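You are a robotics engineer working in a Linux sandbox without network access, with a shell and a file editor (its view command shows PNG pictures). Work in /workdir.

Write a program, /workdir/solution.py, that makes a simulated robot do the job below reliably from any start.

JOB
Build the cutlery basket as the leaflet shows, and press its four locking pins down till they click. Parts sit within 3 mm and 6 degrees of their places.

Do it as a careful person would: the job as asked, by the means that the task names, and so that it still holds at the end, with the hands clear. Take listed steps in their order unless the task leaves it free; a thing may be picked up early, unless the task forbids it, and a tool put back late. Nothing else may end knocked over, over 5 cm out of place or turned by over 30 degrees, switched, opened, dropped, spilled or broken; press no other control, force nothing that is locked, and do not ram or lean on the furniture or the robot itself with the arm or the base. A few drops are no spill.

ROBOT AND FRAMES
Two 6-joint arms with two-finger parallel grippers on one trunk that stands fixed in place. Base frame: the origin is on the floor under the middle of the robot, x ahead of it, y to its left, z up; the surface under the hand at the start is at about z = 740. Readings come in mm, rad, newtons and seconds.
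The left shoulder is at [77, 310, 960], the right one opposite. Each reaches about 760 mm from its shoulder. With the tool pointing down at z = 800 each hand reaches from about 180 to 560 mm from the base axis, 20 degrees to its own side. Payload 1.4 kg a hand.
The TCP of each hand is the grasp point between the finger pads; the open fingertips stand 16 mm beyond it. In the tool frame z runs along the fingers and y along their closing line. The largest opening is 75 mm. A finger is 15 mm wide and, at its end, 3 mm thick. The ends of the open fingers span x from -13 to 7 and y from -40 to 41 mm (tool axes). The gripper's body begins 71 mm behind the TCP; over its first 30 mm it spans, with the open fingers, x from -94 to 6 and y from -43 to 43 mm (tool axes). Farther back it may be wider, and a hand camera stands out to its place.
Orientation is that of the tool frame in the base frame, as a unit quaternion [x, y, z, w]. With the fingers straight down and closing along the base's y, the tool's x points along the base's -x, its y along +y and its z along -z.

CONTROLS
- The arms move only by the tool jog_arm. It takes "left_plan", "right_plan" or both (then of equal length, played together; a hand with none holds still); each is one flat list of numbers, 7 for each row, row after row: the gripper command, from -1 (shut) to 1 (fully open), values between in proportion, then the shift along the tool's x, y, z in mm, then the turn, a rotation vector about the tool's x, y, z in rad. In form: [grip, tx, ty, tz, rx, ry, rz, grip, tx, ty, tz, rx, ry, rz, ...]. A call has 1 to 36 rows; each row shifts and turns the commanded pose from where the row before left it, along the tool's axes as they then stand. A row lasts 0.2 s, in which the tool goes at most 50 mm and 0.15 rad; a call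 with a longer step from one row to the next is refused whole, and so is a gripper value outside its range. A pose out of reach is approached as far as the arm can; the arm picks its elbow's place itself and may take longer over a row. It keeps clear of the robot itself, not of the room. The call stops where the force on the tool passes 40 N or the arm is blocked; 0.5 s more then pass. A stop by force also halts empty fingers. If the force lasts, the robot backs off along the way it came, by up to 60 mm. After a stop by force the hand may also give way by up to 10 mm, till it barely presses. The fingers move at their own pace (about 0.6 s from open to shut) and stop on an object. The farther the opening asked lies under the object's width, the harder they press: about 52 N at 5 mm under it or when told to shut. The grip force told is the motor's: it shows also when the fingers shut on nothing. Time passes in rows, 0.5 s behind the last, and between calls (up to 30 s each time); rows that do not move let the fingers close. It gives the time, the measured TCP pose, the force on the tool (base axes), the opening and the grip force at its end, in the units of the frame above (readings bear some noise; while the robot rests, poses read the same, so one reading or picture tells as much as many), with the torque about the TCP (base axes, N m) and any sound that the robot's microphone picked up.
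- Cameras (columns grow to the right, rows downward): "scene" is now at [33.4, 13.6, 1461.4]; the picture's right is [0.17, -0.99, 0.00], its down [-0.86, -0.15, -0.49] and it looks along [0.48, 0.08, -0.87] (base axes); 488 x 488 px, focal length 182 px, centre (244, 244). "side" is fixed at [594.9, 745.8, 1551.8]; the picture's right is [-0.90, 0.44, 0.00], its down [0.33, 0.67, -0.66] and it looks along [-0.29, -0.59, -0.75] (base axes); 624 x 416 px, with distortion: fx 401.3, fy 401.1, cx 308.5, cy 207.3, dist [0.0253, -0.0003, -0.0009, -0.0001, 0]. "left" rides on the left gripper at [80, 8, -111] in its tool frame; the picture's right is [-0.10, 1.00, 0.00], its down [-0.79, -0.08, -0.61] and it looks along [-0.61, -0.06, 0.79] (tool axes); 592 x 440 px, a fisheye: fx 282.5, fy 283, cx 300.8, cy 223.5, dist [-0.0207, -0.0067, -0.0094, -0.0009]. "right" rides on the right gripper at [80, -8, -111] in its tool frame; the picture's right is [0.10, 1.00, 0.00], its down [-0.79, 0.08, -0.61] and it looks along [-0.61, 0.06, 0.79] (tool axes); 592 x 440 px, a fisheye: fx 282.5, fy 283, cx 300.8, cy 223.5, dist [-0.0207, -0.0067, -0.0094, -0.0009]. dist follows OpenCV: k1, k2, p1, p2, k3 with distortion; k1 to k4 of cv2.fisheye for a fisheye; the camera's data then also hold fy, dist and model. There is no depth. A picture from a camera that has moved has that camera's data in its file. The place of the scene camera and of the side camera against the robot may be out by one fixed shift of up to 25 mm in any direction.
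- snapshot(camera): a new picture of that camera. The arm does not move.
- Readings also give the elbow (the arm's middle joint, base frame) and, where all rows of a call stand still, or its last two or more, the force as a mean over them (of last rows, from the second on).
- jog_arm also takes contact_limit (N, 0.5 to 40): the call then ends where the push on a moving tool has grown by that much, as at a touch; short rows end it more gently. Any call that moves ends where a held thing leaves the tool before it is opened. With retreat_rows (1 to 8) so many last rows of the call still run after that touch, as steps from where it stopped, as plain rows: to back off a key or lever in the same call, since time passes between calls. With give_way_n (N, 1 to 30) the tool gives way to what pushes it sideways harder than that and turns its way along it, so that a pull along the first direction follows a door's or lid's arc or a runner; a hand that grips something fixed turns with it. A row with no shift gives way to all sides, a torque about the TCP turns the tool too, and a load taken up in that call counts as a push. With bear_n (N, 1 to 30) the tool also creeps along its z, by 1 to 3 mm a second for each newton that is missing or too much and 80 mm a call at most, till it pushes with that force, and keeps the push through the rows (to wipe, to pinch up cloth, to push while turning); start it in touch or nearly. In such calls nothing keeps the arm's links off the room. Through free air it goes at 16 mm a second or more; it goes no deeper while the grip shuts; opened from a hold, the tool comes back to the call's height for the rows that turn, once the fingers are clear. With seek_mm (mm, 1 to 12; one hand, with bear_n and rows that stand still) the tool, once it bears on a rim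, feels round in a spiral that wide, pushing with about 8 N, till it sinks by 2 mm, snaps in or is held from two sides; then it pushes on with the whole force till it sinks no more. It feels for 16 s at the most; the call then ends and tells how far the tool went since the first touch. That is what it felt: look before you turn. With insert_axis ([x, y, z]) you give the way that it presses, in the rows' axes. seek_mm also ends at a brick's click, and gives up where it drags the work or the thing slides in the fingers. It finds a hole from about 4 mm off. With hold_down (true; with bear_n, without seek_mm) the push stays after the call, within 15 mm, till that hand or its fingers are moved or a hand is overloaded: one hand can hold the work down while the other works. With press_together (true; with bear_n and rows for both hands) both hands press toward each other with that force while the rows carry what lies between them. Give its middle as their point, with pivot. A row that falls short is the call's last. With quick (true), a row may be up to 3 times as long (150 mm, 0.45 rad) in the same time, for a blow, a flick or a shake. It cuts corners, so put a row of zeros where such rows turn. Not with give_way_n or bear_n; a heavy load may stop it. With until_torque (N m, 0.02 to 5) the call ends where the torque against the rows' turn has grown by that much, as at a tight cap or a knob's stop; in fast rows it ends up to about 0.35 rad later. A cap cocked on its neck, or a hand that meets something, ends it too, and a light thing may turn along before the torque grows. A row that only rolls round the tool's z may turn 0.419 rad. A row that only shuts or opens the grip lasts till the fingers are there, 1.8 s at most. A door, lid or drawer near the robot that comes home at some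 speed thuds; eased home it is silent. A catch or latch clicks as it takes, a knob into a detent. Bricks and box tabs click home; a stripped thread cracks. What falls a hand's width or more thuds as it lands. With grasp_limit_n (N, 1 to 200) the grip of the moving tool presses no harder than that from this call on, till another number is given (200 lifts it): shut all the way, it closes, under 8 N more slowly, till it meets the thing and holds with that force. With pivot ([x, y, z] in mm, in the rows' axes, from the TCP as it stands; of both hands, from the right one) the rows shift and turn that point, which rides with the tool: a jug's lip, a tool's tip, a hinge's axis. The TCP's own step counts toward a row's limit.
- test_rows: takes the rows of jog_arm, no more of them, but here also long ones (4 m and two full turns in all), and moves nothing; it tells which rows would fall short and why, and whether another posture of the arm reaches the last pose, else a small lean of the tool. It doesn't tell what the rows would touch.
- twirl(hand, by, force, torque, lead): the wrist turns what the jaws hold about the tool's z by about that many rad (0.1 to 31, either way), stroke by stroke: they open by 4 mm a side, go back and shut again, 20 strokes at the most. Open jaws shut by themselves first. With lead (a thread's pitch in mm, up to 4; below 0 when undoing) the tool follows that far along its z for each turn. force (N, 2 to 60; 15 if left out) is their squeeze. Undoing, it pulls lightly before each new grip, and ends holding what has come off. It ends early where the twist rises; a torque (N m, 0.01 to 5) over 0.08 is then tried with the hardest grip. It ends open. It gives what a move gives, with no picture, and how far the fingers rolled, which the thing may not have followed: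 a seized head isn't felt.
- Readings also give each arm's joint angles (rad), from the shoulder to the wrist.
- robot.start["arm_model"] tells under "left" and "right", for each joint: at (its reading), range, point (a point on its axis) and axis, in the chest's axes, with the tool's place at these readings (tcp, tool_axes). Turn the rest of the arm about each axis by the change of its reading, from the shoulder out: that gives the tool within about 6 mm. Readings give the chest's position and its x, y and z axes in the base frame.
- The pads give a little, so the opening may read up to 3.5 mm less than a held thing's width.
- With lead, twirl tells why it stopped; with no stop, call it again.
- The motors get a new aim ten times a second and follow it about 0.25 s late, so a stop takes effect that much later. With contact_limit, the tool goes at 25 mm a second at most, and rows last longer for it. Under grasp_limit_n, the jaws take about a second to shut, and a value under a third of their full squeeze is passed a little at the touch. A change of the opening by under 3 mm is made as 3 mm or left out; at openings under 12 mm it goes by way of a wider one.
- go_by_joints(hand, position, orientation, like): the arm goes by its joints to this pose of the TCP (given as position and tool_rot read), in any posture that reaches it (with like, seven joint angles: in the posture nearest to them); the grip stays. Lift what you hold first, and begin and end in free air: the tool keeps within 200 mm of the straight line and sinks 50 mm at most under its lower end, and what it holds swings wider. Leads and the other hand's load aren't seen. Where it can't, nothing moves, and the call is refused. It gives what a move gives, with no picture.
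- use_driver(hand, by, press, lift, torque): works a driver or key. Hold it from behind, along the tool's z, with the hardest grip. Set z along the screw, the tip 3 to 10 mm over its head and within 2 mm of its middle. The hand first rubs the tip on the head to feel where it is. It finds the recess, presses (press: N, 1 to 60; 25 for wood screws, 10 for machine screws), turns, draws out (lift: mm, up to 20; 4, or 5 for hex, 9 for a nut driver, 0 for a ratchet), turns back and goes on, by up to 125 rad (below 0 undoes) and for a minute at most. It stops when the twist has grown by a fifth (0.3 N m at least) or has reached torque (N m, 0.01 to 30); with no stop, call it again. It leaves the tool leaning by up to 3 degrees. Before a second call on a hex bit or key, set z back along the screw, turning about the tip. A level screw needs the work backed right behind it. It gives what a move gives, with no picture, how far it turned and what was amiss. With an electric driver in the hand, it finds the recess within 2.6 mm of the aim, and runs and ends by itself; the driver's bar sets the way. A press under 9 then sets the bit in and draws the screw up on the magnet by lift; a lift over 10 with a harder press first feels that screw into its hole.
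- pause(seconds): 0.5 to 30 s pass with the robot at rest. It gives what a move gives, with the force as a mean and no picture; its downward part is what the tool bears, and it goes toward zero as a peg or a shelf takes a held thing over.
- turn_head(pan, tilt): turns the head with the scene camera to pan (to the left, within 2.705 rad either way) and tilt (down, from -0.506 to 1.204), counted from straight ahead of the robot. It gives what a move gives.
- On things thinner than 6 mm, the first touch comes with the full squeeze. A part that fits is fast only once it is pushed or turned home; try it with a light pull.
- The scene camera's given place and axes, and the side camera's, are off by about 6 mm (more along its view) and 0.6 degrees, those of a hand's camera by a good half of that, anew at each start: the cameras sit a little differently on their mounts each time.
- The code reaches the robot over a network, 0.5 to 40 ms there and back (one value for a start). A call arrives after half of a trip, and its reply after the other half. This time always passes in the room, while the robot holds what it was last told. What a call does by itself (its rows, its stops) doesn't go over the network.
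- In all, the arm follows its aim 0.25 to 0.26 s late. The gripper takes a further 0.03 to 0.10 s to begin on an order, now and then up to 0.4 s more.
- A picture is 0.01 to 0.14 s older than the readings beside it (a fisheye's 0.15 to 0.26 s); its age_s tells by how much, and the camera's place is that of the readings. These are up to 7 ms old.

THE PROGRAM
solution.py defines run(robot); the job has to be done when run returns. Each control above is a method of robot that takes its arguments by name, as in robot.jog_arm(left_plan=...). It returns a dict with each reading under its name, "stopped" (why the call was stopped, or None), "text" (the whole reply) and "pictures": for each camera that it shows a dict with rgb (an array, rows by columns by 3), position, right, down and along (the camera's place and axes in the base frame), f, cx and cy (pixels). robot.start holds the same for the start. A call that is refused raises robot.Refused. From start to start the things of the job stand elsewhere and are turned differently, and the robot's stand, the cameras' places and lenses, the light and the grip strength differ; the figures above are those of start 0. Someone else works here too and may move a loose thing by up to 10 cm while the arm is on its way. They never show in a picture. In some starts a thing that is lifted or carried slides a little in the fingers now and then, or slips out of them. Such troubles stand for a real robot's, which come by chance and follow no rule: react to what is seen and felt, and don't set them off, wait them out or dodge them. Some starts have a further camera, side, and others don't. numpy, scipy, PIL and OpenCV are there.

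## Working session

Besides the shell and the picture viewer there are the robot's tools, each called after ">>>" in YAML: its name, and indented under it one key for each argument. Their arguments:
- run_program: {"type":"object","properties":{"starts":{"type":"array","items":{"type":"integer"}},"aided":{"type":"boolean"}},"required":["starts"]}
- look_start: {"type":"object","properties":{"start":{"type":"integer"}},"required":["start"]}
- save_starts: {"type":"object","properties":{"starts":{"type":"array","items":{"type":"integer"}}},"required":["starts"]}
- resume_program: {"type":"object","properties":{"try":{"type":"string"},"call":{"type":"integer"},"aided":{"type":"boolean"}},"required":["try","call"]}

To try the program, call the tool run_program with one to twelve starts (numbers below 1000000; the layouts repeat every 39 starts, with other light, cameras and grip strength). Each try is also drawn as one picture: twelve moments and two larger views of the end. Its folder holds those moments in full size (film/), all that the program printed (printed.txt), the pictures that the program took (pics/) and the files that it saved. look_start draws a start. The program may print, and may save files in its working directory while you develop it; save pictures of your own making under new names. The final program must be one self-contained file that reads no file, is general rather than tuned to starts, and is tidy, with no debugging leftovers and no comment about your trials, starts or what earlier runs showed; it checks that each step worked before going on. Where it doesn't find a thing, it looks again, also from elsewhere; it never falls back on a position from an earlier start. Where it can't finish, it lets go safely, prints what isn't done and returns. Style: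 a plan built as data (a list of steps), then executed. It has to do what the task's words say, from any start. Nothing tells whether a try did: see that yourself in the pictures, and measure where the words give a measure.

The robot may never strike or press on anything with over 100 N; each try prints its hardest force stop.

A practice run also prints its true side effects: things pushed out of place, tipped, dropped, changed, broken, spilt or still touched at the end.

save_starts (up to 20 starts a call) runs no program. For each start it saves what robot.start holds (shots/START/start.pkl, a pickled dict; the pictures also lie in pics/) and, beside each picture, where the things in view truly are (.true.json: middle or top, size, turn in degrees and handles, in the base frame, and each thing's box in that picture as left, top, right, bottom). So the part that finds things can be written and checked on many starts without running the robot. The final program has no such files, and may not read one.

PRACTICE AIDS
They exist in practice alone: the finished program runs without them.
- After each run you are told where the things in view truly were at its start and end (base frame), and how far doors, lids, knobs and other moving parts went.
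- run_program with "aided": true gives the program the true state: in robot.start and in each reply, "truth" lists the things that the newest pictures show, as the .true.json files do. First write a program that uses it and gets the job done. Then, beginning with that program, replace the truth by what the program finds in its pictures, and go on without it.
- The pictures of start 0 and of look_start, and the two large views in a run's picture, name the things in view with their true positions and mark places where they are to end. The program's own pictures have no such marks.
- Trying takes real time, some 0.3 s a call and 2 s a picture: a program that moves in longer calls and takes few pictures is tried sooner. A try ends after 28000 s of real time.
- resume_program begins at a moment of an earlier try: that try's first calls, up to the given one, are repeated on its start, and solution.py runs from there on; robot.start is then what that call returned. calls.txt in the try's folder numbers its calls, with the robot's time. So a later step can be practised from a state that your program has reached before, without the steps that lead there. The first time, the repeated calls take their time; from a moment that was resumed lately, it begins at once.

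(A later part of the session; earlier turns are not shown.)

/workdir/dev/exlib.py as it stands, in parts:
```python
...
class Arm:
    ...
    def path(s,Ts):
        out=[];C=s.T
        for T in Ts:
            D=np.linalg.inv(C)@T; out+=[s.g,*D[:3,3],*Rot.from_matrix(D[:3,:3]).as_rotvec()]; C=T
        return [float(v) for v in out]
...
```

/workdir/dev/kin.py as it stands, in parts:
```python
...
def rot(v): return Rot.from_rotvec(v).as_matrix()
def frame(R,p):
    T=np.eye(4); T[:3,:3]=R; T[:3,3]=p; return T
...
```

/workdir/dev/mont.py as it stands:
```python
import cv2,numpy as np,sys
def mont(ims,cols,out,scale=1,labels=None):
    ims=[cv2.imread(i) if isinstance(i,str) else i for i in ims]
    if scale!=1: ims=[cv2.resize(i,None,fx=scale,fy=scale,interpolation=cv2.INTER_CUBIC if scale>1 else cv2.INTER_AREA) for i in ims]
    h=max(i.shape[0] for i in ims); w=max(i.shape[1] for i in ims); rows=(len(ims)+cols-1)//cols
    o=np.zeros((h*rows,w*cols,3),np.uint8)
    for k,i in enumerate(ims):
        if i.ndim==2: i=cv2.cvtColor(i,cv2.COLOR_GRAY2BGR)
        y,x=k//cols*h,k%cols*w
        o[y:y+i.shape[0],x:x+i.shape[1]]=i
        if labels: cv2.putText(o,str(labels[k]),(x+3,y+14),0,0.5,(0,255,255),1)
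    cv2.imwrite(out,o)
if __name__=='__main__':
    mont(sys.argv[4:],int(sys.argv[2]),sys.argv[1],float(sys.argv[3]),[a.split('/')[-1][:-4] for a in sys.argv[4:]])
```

>>> run_program:
  starts: [0]

```text
start 0: the program crashed; ended at 102 s after 116 calls; force stops 0; side effects: none; picture: runs/005_start0/film.png
truly, at the start (base frame, mm): cutlery basket middle [445.0, 51.0, 775.0], turned 177.0 degrees; long divider middle [412.0, 372.0, 782.0], turned -1.0 degrees; long divider middle [411.0, 327.0, 782.0], turned -1.0 degrees; short divider middle [413.0, 507.0, 782.0], turned -1.0 degrees; short divider middle [413.0, 462.0, 782.0], turned -1.0 degrees; short divider middle [412.0, 417.0, 782.0], turned -1.0 degrees; top rail middle [435.0, -240.0, 751.0], turned 0.0 degrees; corner post middle [360.0, -213.0, 784.0], turned -90.0 degrees; corner post middle [547.0, -84.0, 780.0], turned 150.0 degrees; corner post middle [460.0, -213.0, 784.0], turned -90.0 degrees; corner post middle [593.0, -93.0, 775.0], turned -141.0 degrees; locking pin middle [361.0, -269.0, 797.0], turned -90.0 degrees; locking pin middle [410.0, -269.0, 797.0], turned -90.0 degrees; locking pin middle [460.0, -269.0, 797.0], turned -90.0 degrees; locking pin middle [511.0, -267.0, 797.0], turned -90.0 degrees; rail tray middle [435.0, -240.0, 762.0], turned -90.0 degrees
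truly, at the end (base frame, mm): cutlery basket middle [445.0, 51.0, 775.0], turned 177.0 degrees; long divider middle [412.0, 372.0, 782.0], turned -1.0 degrees; long divider middle [411.0, 327.0, 782.0], turned -1.0 degrees; short divider middle [413.0, 507.0, 782.0], turned -1.0 degrees; short divider middle [413.0, 462.0, 782.0], turned -1.0 degrees; short divider middle [412.0, 417.0, 782.0], turned -1.0 degrees; top rail middle [435.0, -240.0, 751.0], turned 0.0 degrees; corner post middle [360.0, -213.0, 784.0], turned -90.0 degrees; corner post middle [547.0, -84.0, 780.0], turned 150.0 degrees; corner post middle [460.0, -213.0, 784.0], turned -90.0 degrees; corner post middle [593.0, -93.0, 775.0], turned -141.0 degrees; locking pin middle [361.0, -269.0, 797.0], turned -90.0 degrees; locking pin middle [410.0, -269.0, 797.0], turned -90.0 degrees; locking pin middle [460.0, -269.0, 797.0], turned -90.0 degrees; locking pin middle [511.0, -267.0, 797.0], turned -90.0 degrees; rail tray middle [435.0, -240.0, 762.0], turned -90.0 degrees

s2 r 92.3 cmd [ 400. -100.  910.] err [ -3.   -0.7 -10.4] [-0.35  1.08  0.35] F [-0.1, -1.3, -1.4] dq [ -0.  15.  18. -13.  -4.  -3.] 
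s2 r 93.0 cmd [ 400. -100.  908.] err [-2.8 -0.5 -8.1] [-0.35  1.08  0.35] F [0.3, -0.2, -1.7] dq [ 2. 14. 12. -5. -4. -3.] 
s2 r 93.8 cmd [ 400. -100.  906.] err [-2.7 -0.5 -6. ] [-0.35  1.08  0.35] F [0.3, -0.5, -0.9] dq [-0. 12.  6.  2. -4. -3.] 
s2 r 94.5 cmd [ 400. -100.  904.] err [-2.8 -0.4 -4.1] [-0.35  1.08  0.35] F [1.8, 1.4, 0.8] dq [ 2. 11. -0.  9. -4. -3.] 
s2 r 95.2 cmd [ 400. -100.  902.] err [-2.2  0.1 -2.3] [-0.2   0.87  0.35] F [1.9, 0.7, 0.7] dq [ 2. 10. -6. 11. -4. -3.] 
s2 r 95.9 cmd [ 400. -100.  900.] err [-1.6  0.8 -0.8] [-0.16  0.65  0.35] F [1.6, 0.6, 0.7] dq [ 2.  8. -8. 13. -4. -3.] 
s2 r 96.7 cmd [ 400. -100.  898.] err [-1.2  1.2  0.6] [-0.01  0.44  0.35] F [1.4, 0.2, 0.5] dq [  2.   7. -12.  13.  -4.  -3.] 
s2 r 97.5 cmd [ 400. -100.  896.] err [-1.3  0.9  0.1] [-0.01  0.44  0.35] F [0.4, 0.4, 0.6] dq [  2.   5. -10.  12.  -4.  -3.] 
s2 r 98.2 cmd [ 400. -100.  894.] err [-0.1  1.4  2. ] [0.15 0.24 0.25] F [0.9, 0.0, 0.7] dq [  2.   4. -15.  14.  -4.  -3.] 
s2 r 99.0 cmd [ 400. -100.  896.] err [0.  1.4 0. ] [0.15 0.24 0.25] F [0.9, 0.5, 1.0] dq [  2.   5. -10.   7.  -4.  -3.] 
s2 r 99.7 cmd [ 400. -100.  898.] err [ 0.   1.3 -1.9] [0.15 0.24 0.25] F [0.3, 0.8, -0.5] dq [ 2.  7. -4. -1. -4. -3.] 
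s2 r 100.4 cmd [ 400. -100.  900.] err [ 0.   1.3 -3.8] [0.15 0.24 0.25] F [-0.4, 0.3, -0.6] dq [ 2.  8.  2. -8. -4. -3.] 
before r 102.3 cmd [ 400. -100.  900.] err [-0.2  2.7 -3.6] [-0.23  0.76 -0.47] F [1.5, 0.3, 1.7] dq [  6.  20. -17.  10.   1.  13.] 
Traceback (most recent call last):
  File "solution.py", line 106, in run
    R.play([fk('right',q+amp*dec**i*(-1)**i) for i in range(n)]+[T],'dither')
    ~~~~~~^^^^^^^^^^^^^^^^^^^^^^^^^^^^^^^^^^^^^^^^^^^^^^^^^^^^^^^^^^^^^^^^^^^
  File "solution.py", line 59, in play
    s.last=s.r.jog_arm(**{s.n+'_plan':s.path(Ts)},**k); s.T=Ts[-1]
           ~~~~~~~~~~~^^^^^^^^^^^^^^^^^^^^^^^^^^^^^^^^
Refused: row 2 steps farther than a row can; nothing moved
```

```bash
cd /workdir/runs; ls; cat $(ls -d */ | tail -1)/printed.txt
```

```text
003_start0
005_start0
right hand would fall short: row 2 (row 2: joint 4 at its end (1 is at the shoulder); short by 300.0 mm and 0.0 rad; no clear posture reaches the last pose from here)
b r 1.6 cmd [400. -20. 900.] err [-8.1 -4.9  1.5] [-0.01  1.5  -2.42] F [-0.3, -1.5, 0.0] dq [ -5. -21.  29.  14. -10.  39.] 
b r 3.8 cmd [380. -30. 850.] err [ 2.8 -2.   4.4] [ 0.03 -0.98 -2.08] F [-1.7, -2.4, -1.2] dq [ -7. -15.   6.  -6.   9.  30.] 
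b r 5.8 cmd [400.  20. 850.] err [-3.7 -9.9  6.8] [-1.35  0.6   0.63] F [-1.6, -1.0, -0.9] dq [ -6. -24.  16.  32.   7. -18.] 
b r 8.0 cmd [460.  60. 860.] err [-9.7 -6.1  3.9] [-1.32  1.01 -0.4 ] F [-2.5, -1.9, 0.6] dq [  7. -26.  23.  32.  12.  11.] 
UNREACHABLE b [500.  40. 860.] None
UNREACHABLE b [500. -20. 860.] None
b r 11.2 cmd [440. -10. 845.] err [-0.8  5.3  3.9] [ 1.86 -0.41 -2.11] F [-2.8, -2.4, -1.7] dq [ -0. -21.  18. -26. -19.  38.] 
b r 13.4 cmd [440.  60. 845.] err [ -1.1 -15.  -14. ] [-3.82  1.25 -0.11] F [3.1, 2.4, -0.8] dq [ -8.  33. -14.  46.  32. -16.] 
b r 16.2 cmd [400. -50. 840.] err [-4.7 -2.4 -7.1] [-0.32  2.43 -2.52] F [0.9, 1.2, -0.3] dq [ -8.  29. -23.  29. -25.  35.] 
b r 22.6 cmd [380. -20. 840.] err [-6.2  0.1 -7.9] [-0.68  1.65  3.02] F [1.3, 1.6, -0.2] dq [  6.  29. -13.  14.  -5. -44.] 
b r 25.0 cmd [430. -50. 840.] err [-6.1  0.4 -5.3] [-0.11  0.64  1.6 ] F [-1.5, -1.6, -0.5] dq [  6.   1.  21. -13.  -4. -22.] 
p r 29.4 cmd [ 550. -100.  860.] err [-7.6  0.4  6. ] [-0.29  0.72 -2.5 ] F [-4.3, -1.7, 0.0] dq [  7. -24.  18.  20.  16.  49.] 
p r 31.6 cmd [ 590. -110.  850.] err [-6.8 -1.8  5.4] [-0.76  0.74 -2.83] F [-2.6, -1.3, -0.3] dq [  7. -30.  33.   7.  31.  48.] 
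r r 34.6 cmd [ 450. -180.  900.] err [ 6.   5.7 -8.3] [ 0.69 -0.57  2.29] F [2.6, 0.5, 0.1] dq [  9.  26. -12. -26. -11. -31.] 
r r 36.6 cmd [ 430. -240.  880.] err [-7.   4.7 -4.8] [-0.11  2.64 -1.37] F [1.6, -0.7, 0.5] dq [ 10.  24. -11.  32.  -5.  34.] 
r r 38.6 cmd [ 380. -220.  880.] err [-10.8  -0.8  -1.1] [0.13 3.58 1.16] F [0.3, 0.3, 0.2] dq [ -1.  18. -15.  59. -19. -18.] 
r r 42.6 cmd [ 430. -240.  890.] err [-2.5  0.1  1.5] [-0.81 -0.97  2.82] F [-1.9, 0.4, -0.9] dq [  8. -18.  18. -16.  14. -40.] 
r r 44.8 cmd [ 430. -260.  890.] err [ 0.6  6.4 -3. ] [2.62 0.65 0.8 ] F [-0.6, 0.6, 0.0] dq [ -4.  10.  -6.  -6. -47. -20.] 
r r 48.8 cmd [ 430. -240.  890.] err [ 1.  -2.3  2.9] [-0.57 -1.26 -2.86] F [-1.6, -0.5, -0.5] dq [ -6. -21.  19. -17.  14.  44.] 
r r 52.8 cmd [ 430. -240.  890.] err [-3.7 -2.4 -5. ] [-0.78  1.29 -2.75] F [2.1, 1.0, -0.3] dq [-3. 21. -7. 13.  5. 45.] 
r r 55.2 cmd [ 430. -240.  890.] err [-3.5 -4.7 -5.3] [-2.68  2.17 -0.97] F [1.7, 0.7, -0.2] dq [  9.  24. -18.  28.  46.  24.] 
r r 57.2 cmd [ 430. -200.  890.] err [-3.4 -7.6 -6.6] [-2.28  1.66  0.25] F [1.5, -0.3, -0.2] dq [ -3.  21. -16.  37.  36. -15.] 
a r 60.8 cmd [ 400. -100.  900.] err [2.  2.1 2.4] [ 1.64 -1.41  2.6 ] F [-2.1, -1.2, 0.0] dq [ -3. -24.  25. -38. -23. -45.] 
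pause r 62.3 cmd [ 400. -100.  900.] err [-1.8 -0.9  2.4] [ 0.71 -0.37  0.41] F [-1.7, -1.4, 0.1] dq [ -1. -22.  21. -13.  -8.  -8.] 
pause r 63.8 cmd [ 400. -100.  900.] err [-1.7 -0.8  2.5] [ 0.72 -0.48  0.52] F [-1.2, -0.9, -0.8] dq [ -1. -22.  21. -13.  -8.  -8.] 
pause r 65.3 cmd [ 400. -100.  900.] err [-1.6 -0.7  2.5] [ 0.72 -0.48  0.52] F [-2.3, -1.3, -0.1] dq [ -1. -20.  20. -13.  -8.  -8.] 
s0 r 66.1 cmd [ 402. -100.  900.] err [-2.   0.2  2.9] [ 0.73 -0.48  0.41] F [-1.9, -1.5, -0.7] dq [  1. -22.  19. -13.  -8.  -5.] 
s0 r 66.8 cmd [ 404. -100.  900.] err [-2.2  1.   2.7] [ 0.73 -0.48  0.41] F [-2.3, -1.0, 0.6] dq [  4. -21.  22. -15.  -7.  -3.] 
s0 r 67.5 cmd [ 406. -100.  900.] err [-2.7  1.2  2.4] [ 0.73 -0.48  0.41] F [-1.8, -0.8, -0.6] dq [  4. -23.  23. -14.  -7.  -0.] 
s0 r 68.3 cmd [ 408. -100.  900.] err [-3.1  1.7  2.1] [ 0.74 -0.48  0.3 ] F [-1.7, -1.1, 0.4] dq [  4. -23.  25. -15.  -7.  -0.] 
s0 r 69.0 cmd [ 410. -100.  900.] err [-3.6  1.9  2.7] [ 0.75 -0.48  0.18] F [-1.2, -1.4, -0.8] dq [  5. -23.  26. -15.  -6.   2.] 
s0 r 69.7 cmd [ 408. -100.  900.] err [-1.   2.5  2.6] [ 0.74 -0.48  0.3 ] F [-1.6, -0.8, -0.1] dq [  4. -14.   9. -10.  -7.  -0.] 
s0 r 70.5 cmd [ 406. -100.  900.] err [0.7 2.9 2.7] [ 0.74 -0.48  0.3 ] F [0.2, 0.1, 0.9] dq [ 2. -7.  0. -6. -7. -2.] 
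s0 r 71.2 cmd [ 404. -100.  900.] err [2.3 3.3 2.7] [ 0.73 -0.48  0.41] F [0.2, 0.3, 0.5] dq [  2.  -0. -10.  -3.  -7.  -3.] 
s0 r 71.9 cmd [ 402. -100.  900.] err [1.3 2.1 0.1] [0.4  0.04 0.51] F [1.2, 0.2, -0.1] dq [  1.   4. -10.  -0.  -8.  -5.] 
s0 r 72.6 cmd [ 400. -100.  900.] err [ 1.4  1.3 -1.8] [0.23 0.37 0.49] F [1.2, 0.9, -0.4] dq [ -1.  11. -12.   3.  -8.  -8.] 
s0 r 73.4 cmd [ 398. -100.  900.] err [ 2.1  0.8 -2.8] [0.08 0.57 0.37] F [1.5, 0.5, -0.8] dq [ -4.  18. -16.   6.  -9.  -8.] 
s0 r 74.1 cmd [ 396. -100.  900.] err [ 0.2  0.  -5.6] [-0.26  1.21  0.36] F [2.6, 0.4, 0.7] dq [ -3.  25. -14.  10.  -9.  -7.] 
s0 r 74.8 cmd [ 394. -100.  900.] err [ 0.2 -0.9 -7.4] [-0.43  1.54  0.33] F [1.4, 1.3, 0.0] dq [ -4.  30. -16.  13. -10. -10.] 
s0 r 75.5 cmd [ 396. -100.  900.] err [-1.6 -0.8 -7. ] [-0.41  1.42  0.33] F [3.1, 0.8, -0.2] dq [-1. 22. -6.  8. -9. -7.] 
s0 r 76.3 cmd [ 398. -100.  900.] err [-3.6 -0.9 -7. ] [-0.41  1.42  0.33] F [0.4, -0.1, 0.2] dq [-1. 17.  4.  4. -9. -5.] 
s0 r 77.0 cmd [ 400. -100.  900.] err [-5.4 -1.1 -7. ] [-0.41  1.42  0.33] F [0.7, -0.3, -1.2] dq [ 2. 10. 14.  3. -8. -3.] 
s1 r 77.7 cmd [400. -98. 900.] err [-5.5 -2.7 -6.9] [-0.41  1.42  0.33] F [-0.7, -1.7, -0.4] dq [-1.  6. 20.  1. -9. -7.] 
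s1 r 78.5 cmd [400. -96. 900.] err [-3.8 -3.4 -5.2] [-0.24  1.1   0.36] F [-0.8, -0.2, 0.1] dq [ -5.   2.  19.  -1. -10. -11.] 
s1 r 79.2 cmd [400. -94. 900.] err [-2.9 -3.2 -3.7] [-0.07  0.78  0.36] F [-1.4, -0.8, -0.3] dq [ -6.  -2.  19.  -4.  -8. -10.] 
s1 r 79.9 cmd [400. -92. 900.] err [-2.2 -2.5 -2.3] [0.1  0.46 0.36] F [-2.0, -1.0, -0.3] dq [ -6.  -6.  19.  -6.  -9. -10.] 
s1 r 80.7 cmd [400. -90. 900.] err [-1.  -2.5 -0.4] [0.4  0.17 0.27] F [-1.1, -0.2, -0.6] dq [ -7. -10.  18.  -8.  -8. -11.] 
s1 r 81.4 cmd [400. -92. 900.] err [-1.4  0.  -0.4] [0.42 0.05 0.27] F [-1.2, -1.1, -0.1] dq [-1. -6. 10. -6. -7. -5.] 
s1 r 82.1 cmd [400. -94. 900.] err [-1.2  1.7 -0.4] [0.42 0.05 0.27] F [-0.6, -0.8, -0.2] dq [ 3. -2.  5. -4. -6. -1.] 
s1 r 82.8 cmd [400. -96. 900.] err [-0.5  2.8 -0.4] [0.43 0.06 0.15] F [-0.3, 0.0, -0.4] dq [ 4.  2. -1. -1. -6.  3.] 
s1 r 83.6 cmd [400. -98. 900.] err [-0.2  4.2 -0.2] [0.44 0.06 0.04] F [1.5, 0.4, 0.1] dq [ 6.  6. -7.  1. -5.  7.] 
s1 r 84.3 cmd [ 400. -100.  900.] err [-0.1  5.9 -0.2] [0.44 0.06 0.04] F [0.4, 0.9, 1.0] dq [ 11.  10. -13.   3.  -4.   9.] 
s1 r 85.0 cmd [ 400. -102.  900.] err [-1.6  5.1 -2.6] [0.13 0.47 0.03] F [2.1, 1.6, 1.1] dq [ 11.  14. -11.   3.  -4.  11.] 
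s1 r 85.8 cmd [ 400. -104.  900.] err [-1.1  4.5 -3.1] [-0.02  0.67  0.02] F [1.2, 0.8, 0.8] dq [  8.  18. -13.   7.  -3.  10.] 
s1 r 86.5 cmd [ 400. -106.  900.] err [-2.   4.6 -4.5] [-0.18  0.88  0.11] F [1.1, 2.2, 0.6] dq [ 11.  20. -14.   7.  -2.  10.] 
s1 r 87.2 cmd [ 400. -104.  900.] err [-2.5  2.2 -5. ] [-0.2   1.    0.11] F [0.6, 0.1, -0.3] dq [ 7. 16. -5.  5. -3.  4.] 
s1 r 87.9 cmd [ 400. -102.  900.] err [-2.7  0.8 -5. ] [-0.21  0.99  0.24] F [1.1, 0.4, -0.9] dq [ 4. 12.  1.  3. -4.  2.] 
s1 r 88.7 cmd [ 400. -100.  900.] err [-3.3 -0.4 -5.1] [-0.22  0.98  0.35] F [-0.5, -0.6, -0.2] dq [ 2.  8.  7.  3. -4. -3.] 
s2 r 89.4 cmd [ 400. -100.  902.] err [-3.5 -0.1 -7. ] [-0.22  0.98  0.35] F [-0.8, -0.3, -1.3] dq [ 2. 10. 12. -4. -4. -3.] 
s2 r 90.1 cmd [ 400. -100.  904.] err [-3.3 -0.3 -8.9] [-0.22  0.98  0.35] F [0.8, -1.0, -0.9] dq [  2.  11.  18. -12.  -4.  -3.] 
s2 r 90.8 cmd [ 400. -100.  906.] err [ -3.7  -0.9 -10. ] [-0.35  1.08  0.35] F [-1.8, -0.1, -1.1] dq [  2.  12.  22. -14.  -4.  -3.] 
s2 r 91.6 cmd [ 400. -100.  908.] err [-3.1 -0.5 -9.9] [-0.35  1.08  0.35] F [-0.3, -0.7, -1.0] dq [  2.  14.  19. -12.  -4.  -3.] 
s2 r 92.3 cmd [ 400. -100.  910.] err [ -3.   -0.7 -10.4] [-0.35  1.08  0.35] F [-0.1, -1.3, -1.4] dq [ -0.  15.  18. -13.  -4.  -3.] 
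s2 r 93.0 cmd [ 400. -100.  908.] err [-2.8 -0.5 -8.1] [-0.35  1.08  0.35] F [0.3, -0.2, -1.7] dq [ 2. 14. 12. -5. -4. -3.] 
s2 r 93.8 cmd [ 400. -100.  906.] err [-2.7 -0.5 -6. ] [-0.35  1.08  0.35] F [0.3, -0.5, -0.9] dq [-0. 12.  6.  2. -4. -3.] 
s2 r 94.5 cmd [ 400. -100.  904.] err [-2.8 -0.4 -4.1] [-0.35  1.08  0.35] F [1.8, 1.4, 0.8] dq [ 2. 11. -0.  9. -4. -3.] 
s2 r 95.2 cmd [ 400. -100.  902.] err [-2.2  0.1 -2.3] [-0.2   0.87  0.35] F [1.9, 0.7, 0.7] dq [ 2. 10. -6. 11. -4. -3.] 
s2 r 95.9 cmd [ 400. -100.  900.] err [-1.6  0.8 -0.8] [-0.16  0.65  0.35] F [1.6, 0.6, 0.7] dq [ 2.  8. -8. 13. -4. -3.] 
s2 r 96.7 cmd [ 400. -100.  898.] err [-1.2  1.2  0.6] [-0.01  0.44  0.35] F [1.4, 0.2, 0.5] dq [  2.   7. -12.  13.  -4.  -3.] 
s2 r 97.5 cmd [ 400. -100.  896.] err [-1.3  0.9  0.1] [-0.01  0.44  0.35] F [0.4, 0.4, 0.6] dq [  2.   5. -10.  12.  -4.  -3.] 
s2 r 98.2 cmd [ 400. -100.  894.] err [-0.1  1.4  2. ] [0.15 0.24 0.25] F [0.9, 0.0, 0.7] dq [  2.   4. -15.  14.  -4.  -3.] 
s2 r 99.0 cmd [ 400. -100.  896.] err [0.  1.4 0. ] [0.15 0.24 0.25] F [0.9, 0.5, 1.0] dq [  2.   5. -10.   7.  -4.  -3.] 
s2 r 99.7 cmd [ 400. -100.  898.] err [ 0.   1.3 -1.9] [0.15 0.24 0.25] F [0.3, 0.8, -0.5] dq [ 2.  7. -4. -1. -4. -3.] 
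s2 r 100.4 cmd [ 400. -100.  900.] err [ 0.   1.3 -3.8] [0.15 0.24 0.25] F [-0.4, 0.3, -0.6] dq [ 2.  8.  2. -8. -4. -3.] 
before r 102.3 cmd [ 400. -100.  900.] err [-0.2  2.7 -3.6] [-0.23  0.76 -0.47] F [1.5, 0.3, 1.7] dq [  6.  20. -17.  10.   1.  13.] 
Traceback (most recent call last):
  File "solution.py", line 106, in run
    R.play([fk('right',q+amp*dec**i*(-1)**i) for i in range(n)]+[T],'dither')
    ~~~~~~^^^^^^^^^^^^^^^^^^^^^^^^^^^^^^^^^^^^^^^^^^^^^^^^^^^^^^^^^^^^^^^^^^^
  File "solution.py", line 59, in play
    s.last=s.r.jog_arm(**{s.n+'_plan':s.path(Ts)},**k); s.T=Ts[-1]
           ~~~~~~~~~~~^^^^^^^^^^^^^^^^^^^^^^^^^^^^^^^^
Refused: row 2 steps farther than a row can; nothing moved
```

```bash
cd /workdir/runs/005_start0/pics; ls *right.png | tr '\n' ' '; F=($(ls *right.png)); python3 /workdir/dev/mont.py /workdir/pics/a.png 2 1.6 ${F[2]} ${F[3]} ${F[5]} ${F[7]};  python3 /workdir/dev/mont.py /workdir/pics/b.png 2 1.6 ${F[10]} ${F[13]} ${F[16]} ${F[19]}
```

```text
000_right.png 004_right.png 007_right.png 011_right.png 014_right.png 018_right.png 021_right.png 025_right.png 029_right.png 032_right.png 036_right.png 039_right.png 043_right.png 046_right.png 050_right.png 053_right.png 057_right.png 061_right.png 064_right.png 068_right.png 071_right.png 
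```

View /workdir/pics/a.png

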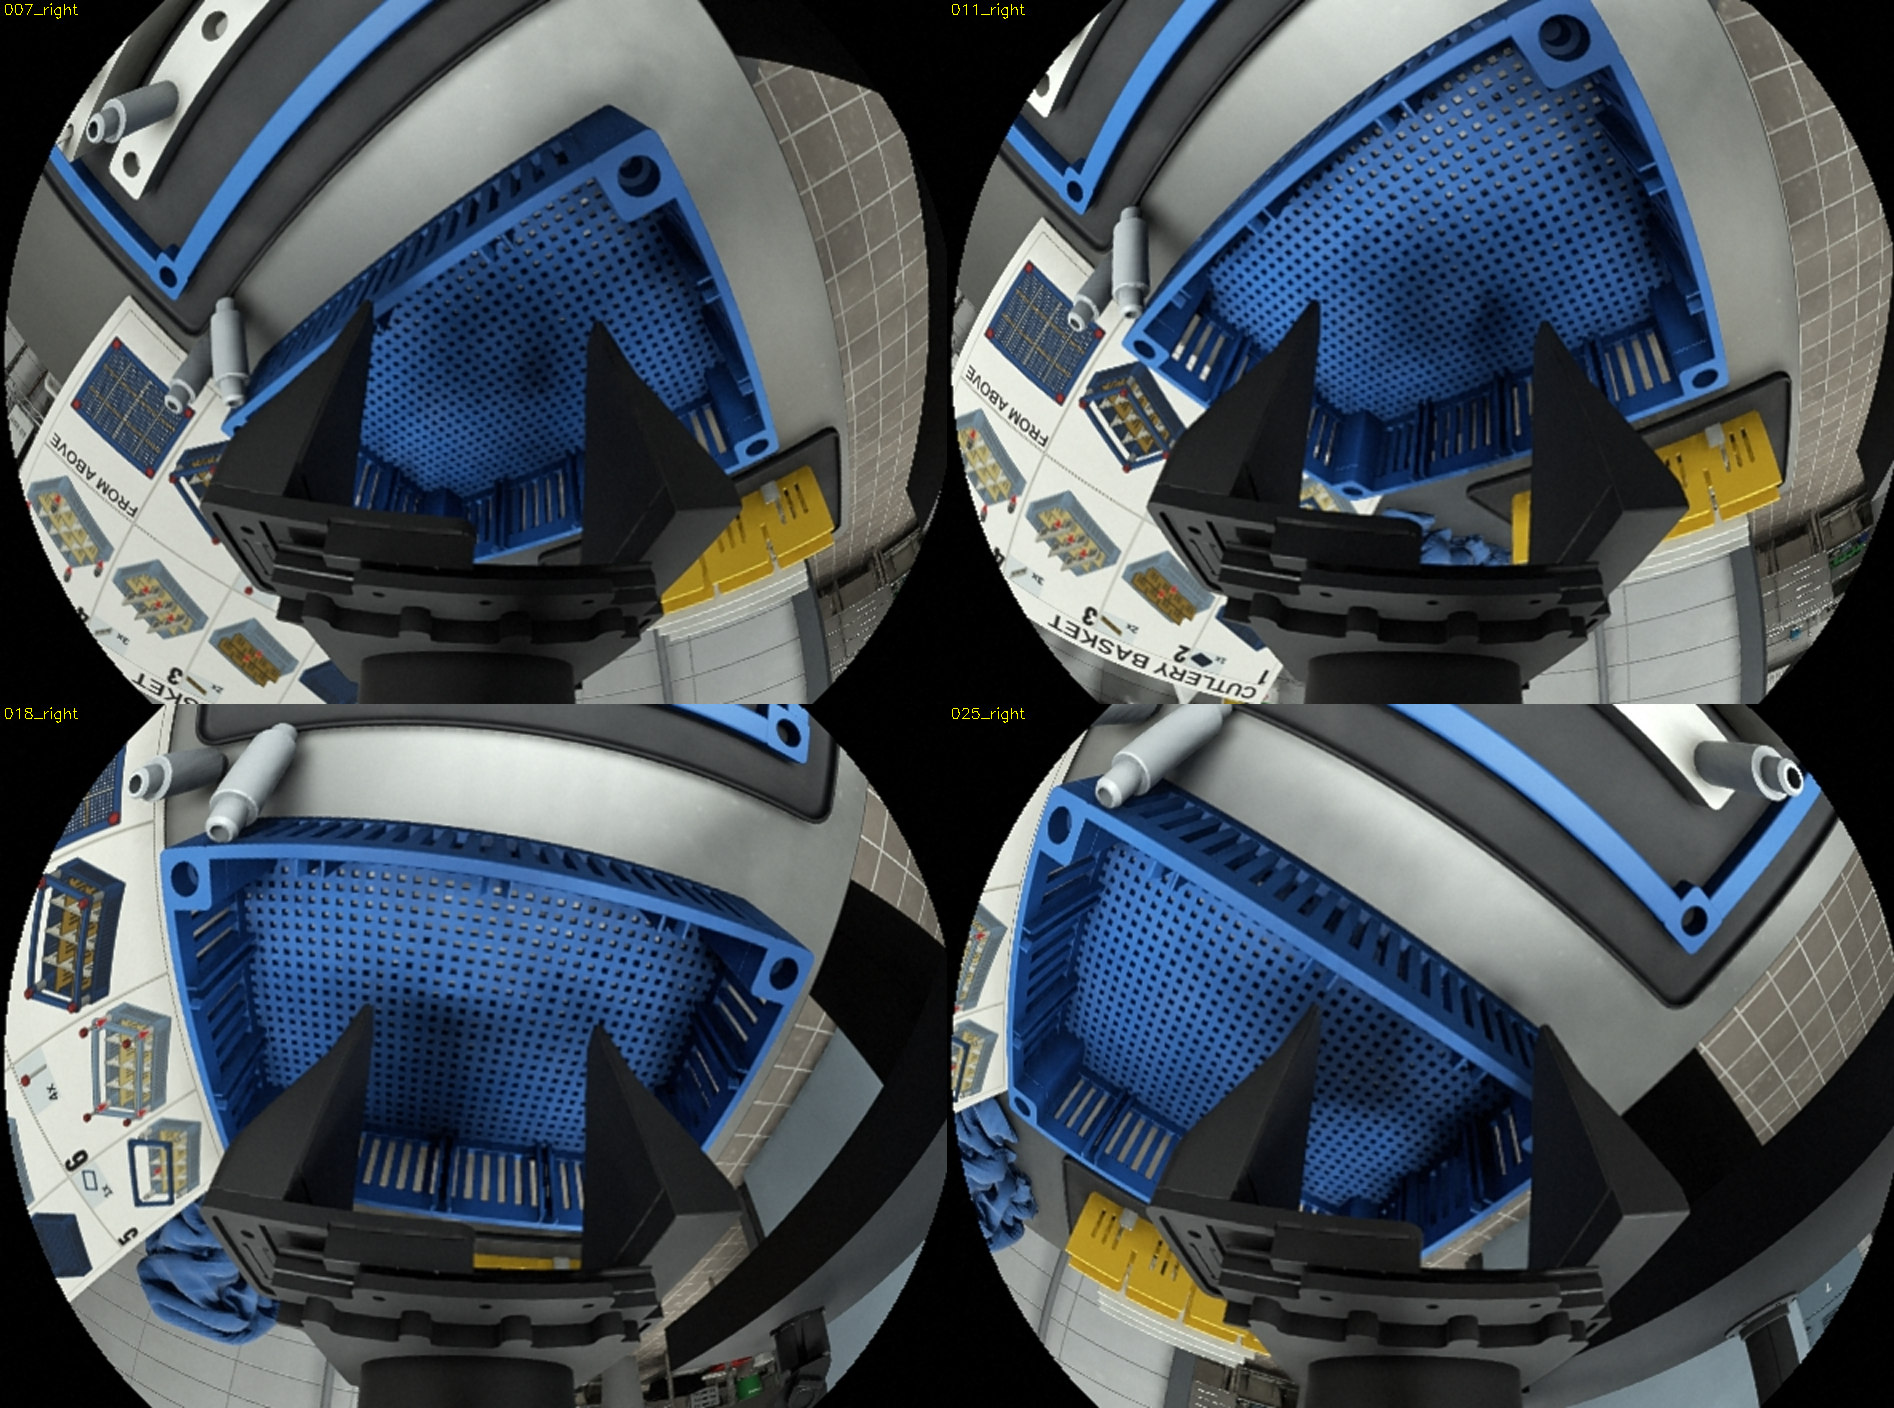

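View /workdir/pics/b.png

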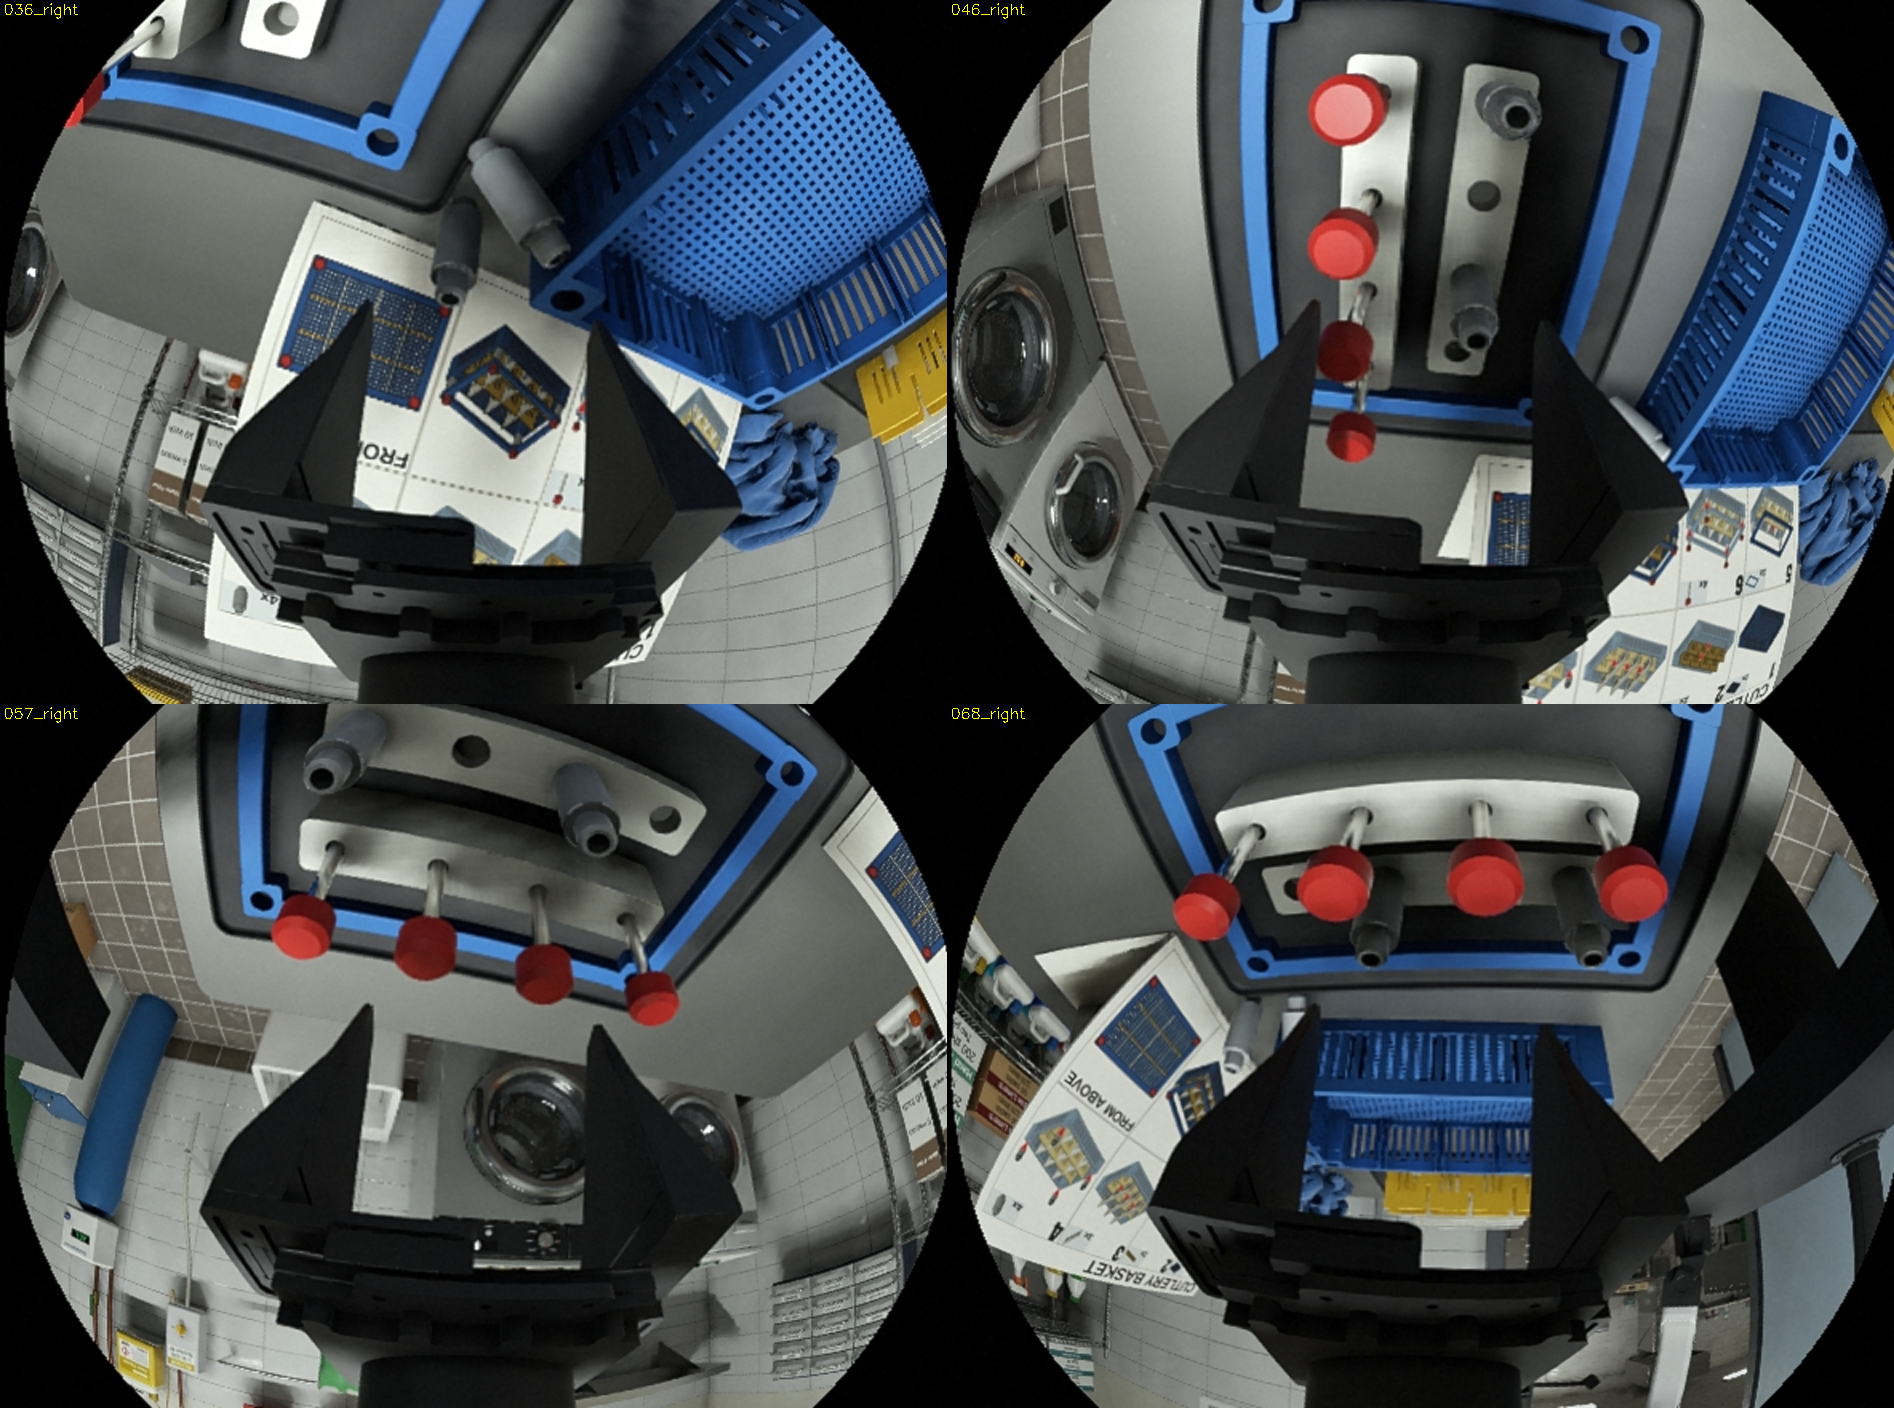

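```bash
cd /workdir; cat > dev/geo0.py <<'E'
import sys,json,glob,cv2,numpy as np
sys.path.insert(0,'/workdir/dev')
from kin import *
from mont import mont
from scipy.optimize import least_squares
from scipy.ndimage import map_coordinates
np.set_printoptions(precision=2,suppress=True,linewidth=200)
def load(f):
    j=json.load(open(f[:-4]+'.json')); j['bgr']=cv2.imread(f)
    R=np.column_stack([j['right'],j['down'],j['along']]); u,_,v=np.linalg.svd(R); j['T']=frame(u@v,j['position']); return j
def proj(j,T,P):
    Q=(P-T[:3,3])@T[:3,:3]; r=np.hypot(Q[...,0],Q[...,1])+1e-9; th=np.arctan2(r,Q[...,2]); k=j['dist']; t2=th*th
    d=th*(1+t2*(k[0]+t2*(k[1]+t2*(k[2]+t2*k[3]))))/r
    return np.stack([j['cx']+j['f']*Q[...,0]*d,j['cy']+j['fy']*Q[...,1]*d],-1),th
def nudge(T,x):
    return frame(rot(np.array(x[3:])/200)@T[:3,:3],T[:3,3]+x[:3])
def seg(a,b,step=3):
    a,b=np.array(a,float),np.array(b,float); n=max(1,int(np.linalg.norm(b-a)/step)); s=(np.arange(n)+.5)/n
    return a+np.outer(s,b-a),np.tile((b-a)/np.linalg.norm(b-a),(n,1))
def rect(hx,hy,z,cut=6):
    o=[]
    for (a,b) in [((hx,-hy+cut),(hx,hy-cut)),((hx-cut,hy),(-hx+cut,hy)),((-hx,hy-cut),(-hx,-hy+cut)),((-hx+cut,-hy),(hx-cut,-hy))]:
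        o.append(seg((*a,z),(*b,z)))
    return np.vstack([a for a,b in o]),np.vstack([b for a,b in o])
def circ(c,r,n=24):
    a=np.arange(n)*2*np.pi/n
    return np.array(c)+r*np.stack([np.cos(a),np.sin(a),0*a],1),np.stack([-np.sin(a),np.cos(a),0*a],1)
def samp(img,uv):
    return cv2.remap(img,uv[...,0].astype('f4'),uv[...,1].astype('f4'),cv2.INTER_CUBIC)
def grip_mask(j):
    g=j['bgr'].max(2)<75; m=np.zeros(g.shape,np.uint8)
    cv2.fillPoly(m,[np.array([[232,180],[238,310],[362,310],[366,192],[385,195],[470,305],[425,400],[380,440],[200,440],[115,320],[160,240]])],1)
    yy,xx=np.mgrid[:440,:592]
    return (m>0)|(np.hypot(xx-j['cx'],yy-j['cy'])>282)
def fit(j,T,P,D,radii=(14,8,4,2,2),sign=None):
    img=cv2.GaussianBlur(j['bgr'].astype('f4'),(0,0),.7); bad=grip_mask(j); b=img[...,0]; 
    out=np.cross(D,[0,0,1.])
    for r in radii:
        uv,th=proj(j,T,P); t=proj(j,T,P+D*.5)[0]-uv; t/=np.linalg.norm(t,axis=1)[:,None]; n=np.stack([t[:,1],-t[:,0]],1)
        n*=np.sign(((proj(j,T,P+out*.5)[0]-uv)*n).sum(1))[:,None]
        ok=(th<1.1)&(uv[:,0]>3)&(uv[:,0]<588)&(uv[:,1]>3)&(uv[:,1]<436); ok[ok]=~bad[uv[ok,1].astype(int),uv[ok,0].astype(int)]
        s=np.arange(-r-2,r+2.01,.25); pr=samp(img,uv[:,None]+n[:,None]*s[None,:,None])
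        ins,ous=pr[:,:-12],pr[:,12:]
        if sign is not None: ins,ous=np.where(sign[:,None,None]>0,ins,ous),np.where(sign[:,None,None]>0,ous,ins)
        g=(pr[:,8:-4]-pr[:,4:-8]); sc=np.linalg.norm(g,axis=2)*((ins[...,0]-ins[...,2])-(ous[...,0]-ous[...,2])>10)
        k=sc.argmax(1); off=s[6:-6][k]; ok&=sc.max(1)>8
        tgt=uv+n*off[:,None]
        f=lambda x:np.r_[((proj(j,nudge(T,x),P[ok])[0]-tgt[ok])*n[ok]).sum(1),x*.01]
        res=least_squares(f,np.zeros(6),loss='cauchy',f_scale=max(.3,r/5)); T=nudge(T,res.x)
    e=res.fun[:-6]
    return T,ok.sum(),(abs(e)<.5).mean()
def ortho(j,T,o,u,v,w,h,s=4):
    a,b=np.meshgrid((np.arange(int(w*s))+.5)/s,(np.arange(int(h*s))+.5)/s)
    P=np.array(o,float)+a[...,None]*np.array(u)+b[...,None]*np.array(v); uv,th=proj(j,T,P); im=samp(j['bgr'],uv)
    m=samp((~grip_mask(j)).astype('f4'),uv)>.9
    return im,m&(th<1.1)
def place(x,y,z,yaw): return frame(rot([0,0,np.radians(yaw)]),[x,y,z])
if __name__=='__main__':
    F=sorted(glob.glob('/workdir/runs/005_start0/pics/*right.png'))
    B=place(445,51,740,177); ims=[];Ts={}
    P,D=rect(140,105,70); sign=np.ones(len(P))
    H=[circ((a*125,b*90,70),8.5) for a in(-1,1) for b in (-1,1)]
    for f in F[1:10]:
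        j=load(f); T=np.linalg.inv(B)@j['T']
        c=T[:3,3]; out=np.cross(D,[0,0,1.]); near=((c-P)*out).sum(1)>0
        Q=P.copy(); Q[near,2]=0
        T1,n,q=fit(j,T,Q,D,radii=(24,24,16,12,8,4,2,2)); E=B@T1@np.linalg.inv(j['T'])
        print(f[-13:],n,round(q,2),(B@T1-j['T'])[:3,3],np.degrees(Rot.from_matrix(E[:3,:3]).as_rotvec()))
        im,m=ortho(j,T1,(-150,115,70),(1,0,0),(0,-1,0),300,230,2); ims.append(im); Ts[f]=T1
    mont(ims,3,'/workdir/pics/a.png')
    import pickle; pickle.dump(Ts,open('/workdir/dev/Ts.pkl','wb'))
E
python3 dev/geo0.py
```

```text
004_right.png 259 0.87 [-6.38  1.1  -2.01] [-1.3  -2.3   0.06]
007_right.png 112 0.83 [ 129.33   36.29 -121.9 ] [-5.44 65.9   9.34]
011_right.png 229 0.86 [-4.5  -0.05 -1.4 ] [-1.26 -2.51  0.23]
014_right.png 204 0.86 [-6.32  1.31 -2.15] [-1.2  -2.37 -0.05]
018_right.png 178 1.0 [2.6  1.94 2.14] [-0.72 -1.19  0.81]
021_right.png 168 0.8 [ 58.82  -4.   -16.38] [-0.69  9.82  0.4 ]
025_right.png 173 0.94 [-1.11  1.74  5.48] [-1.19 -2.22  0.41]
029_right.png 185 0.78 [-9.29  1.54 -6.22] [-0.23 -2.28  0.87]
032_right.png 129 0.92 [-10.39   7.23  -4.7 ] [-1.53 -2.45  1.03]
```

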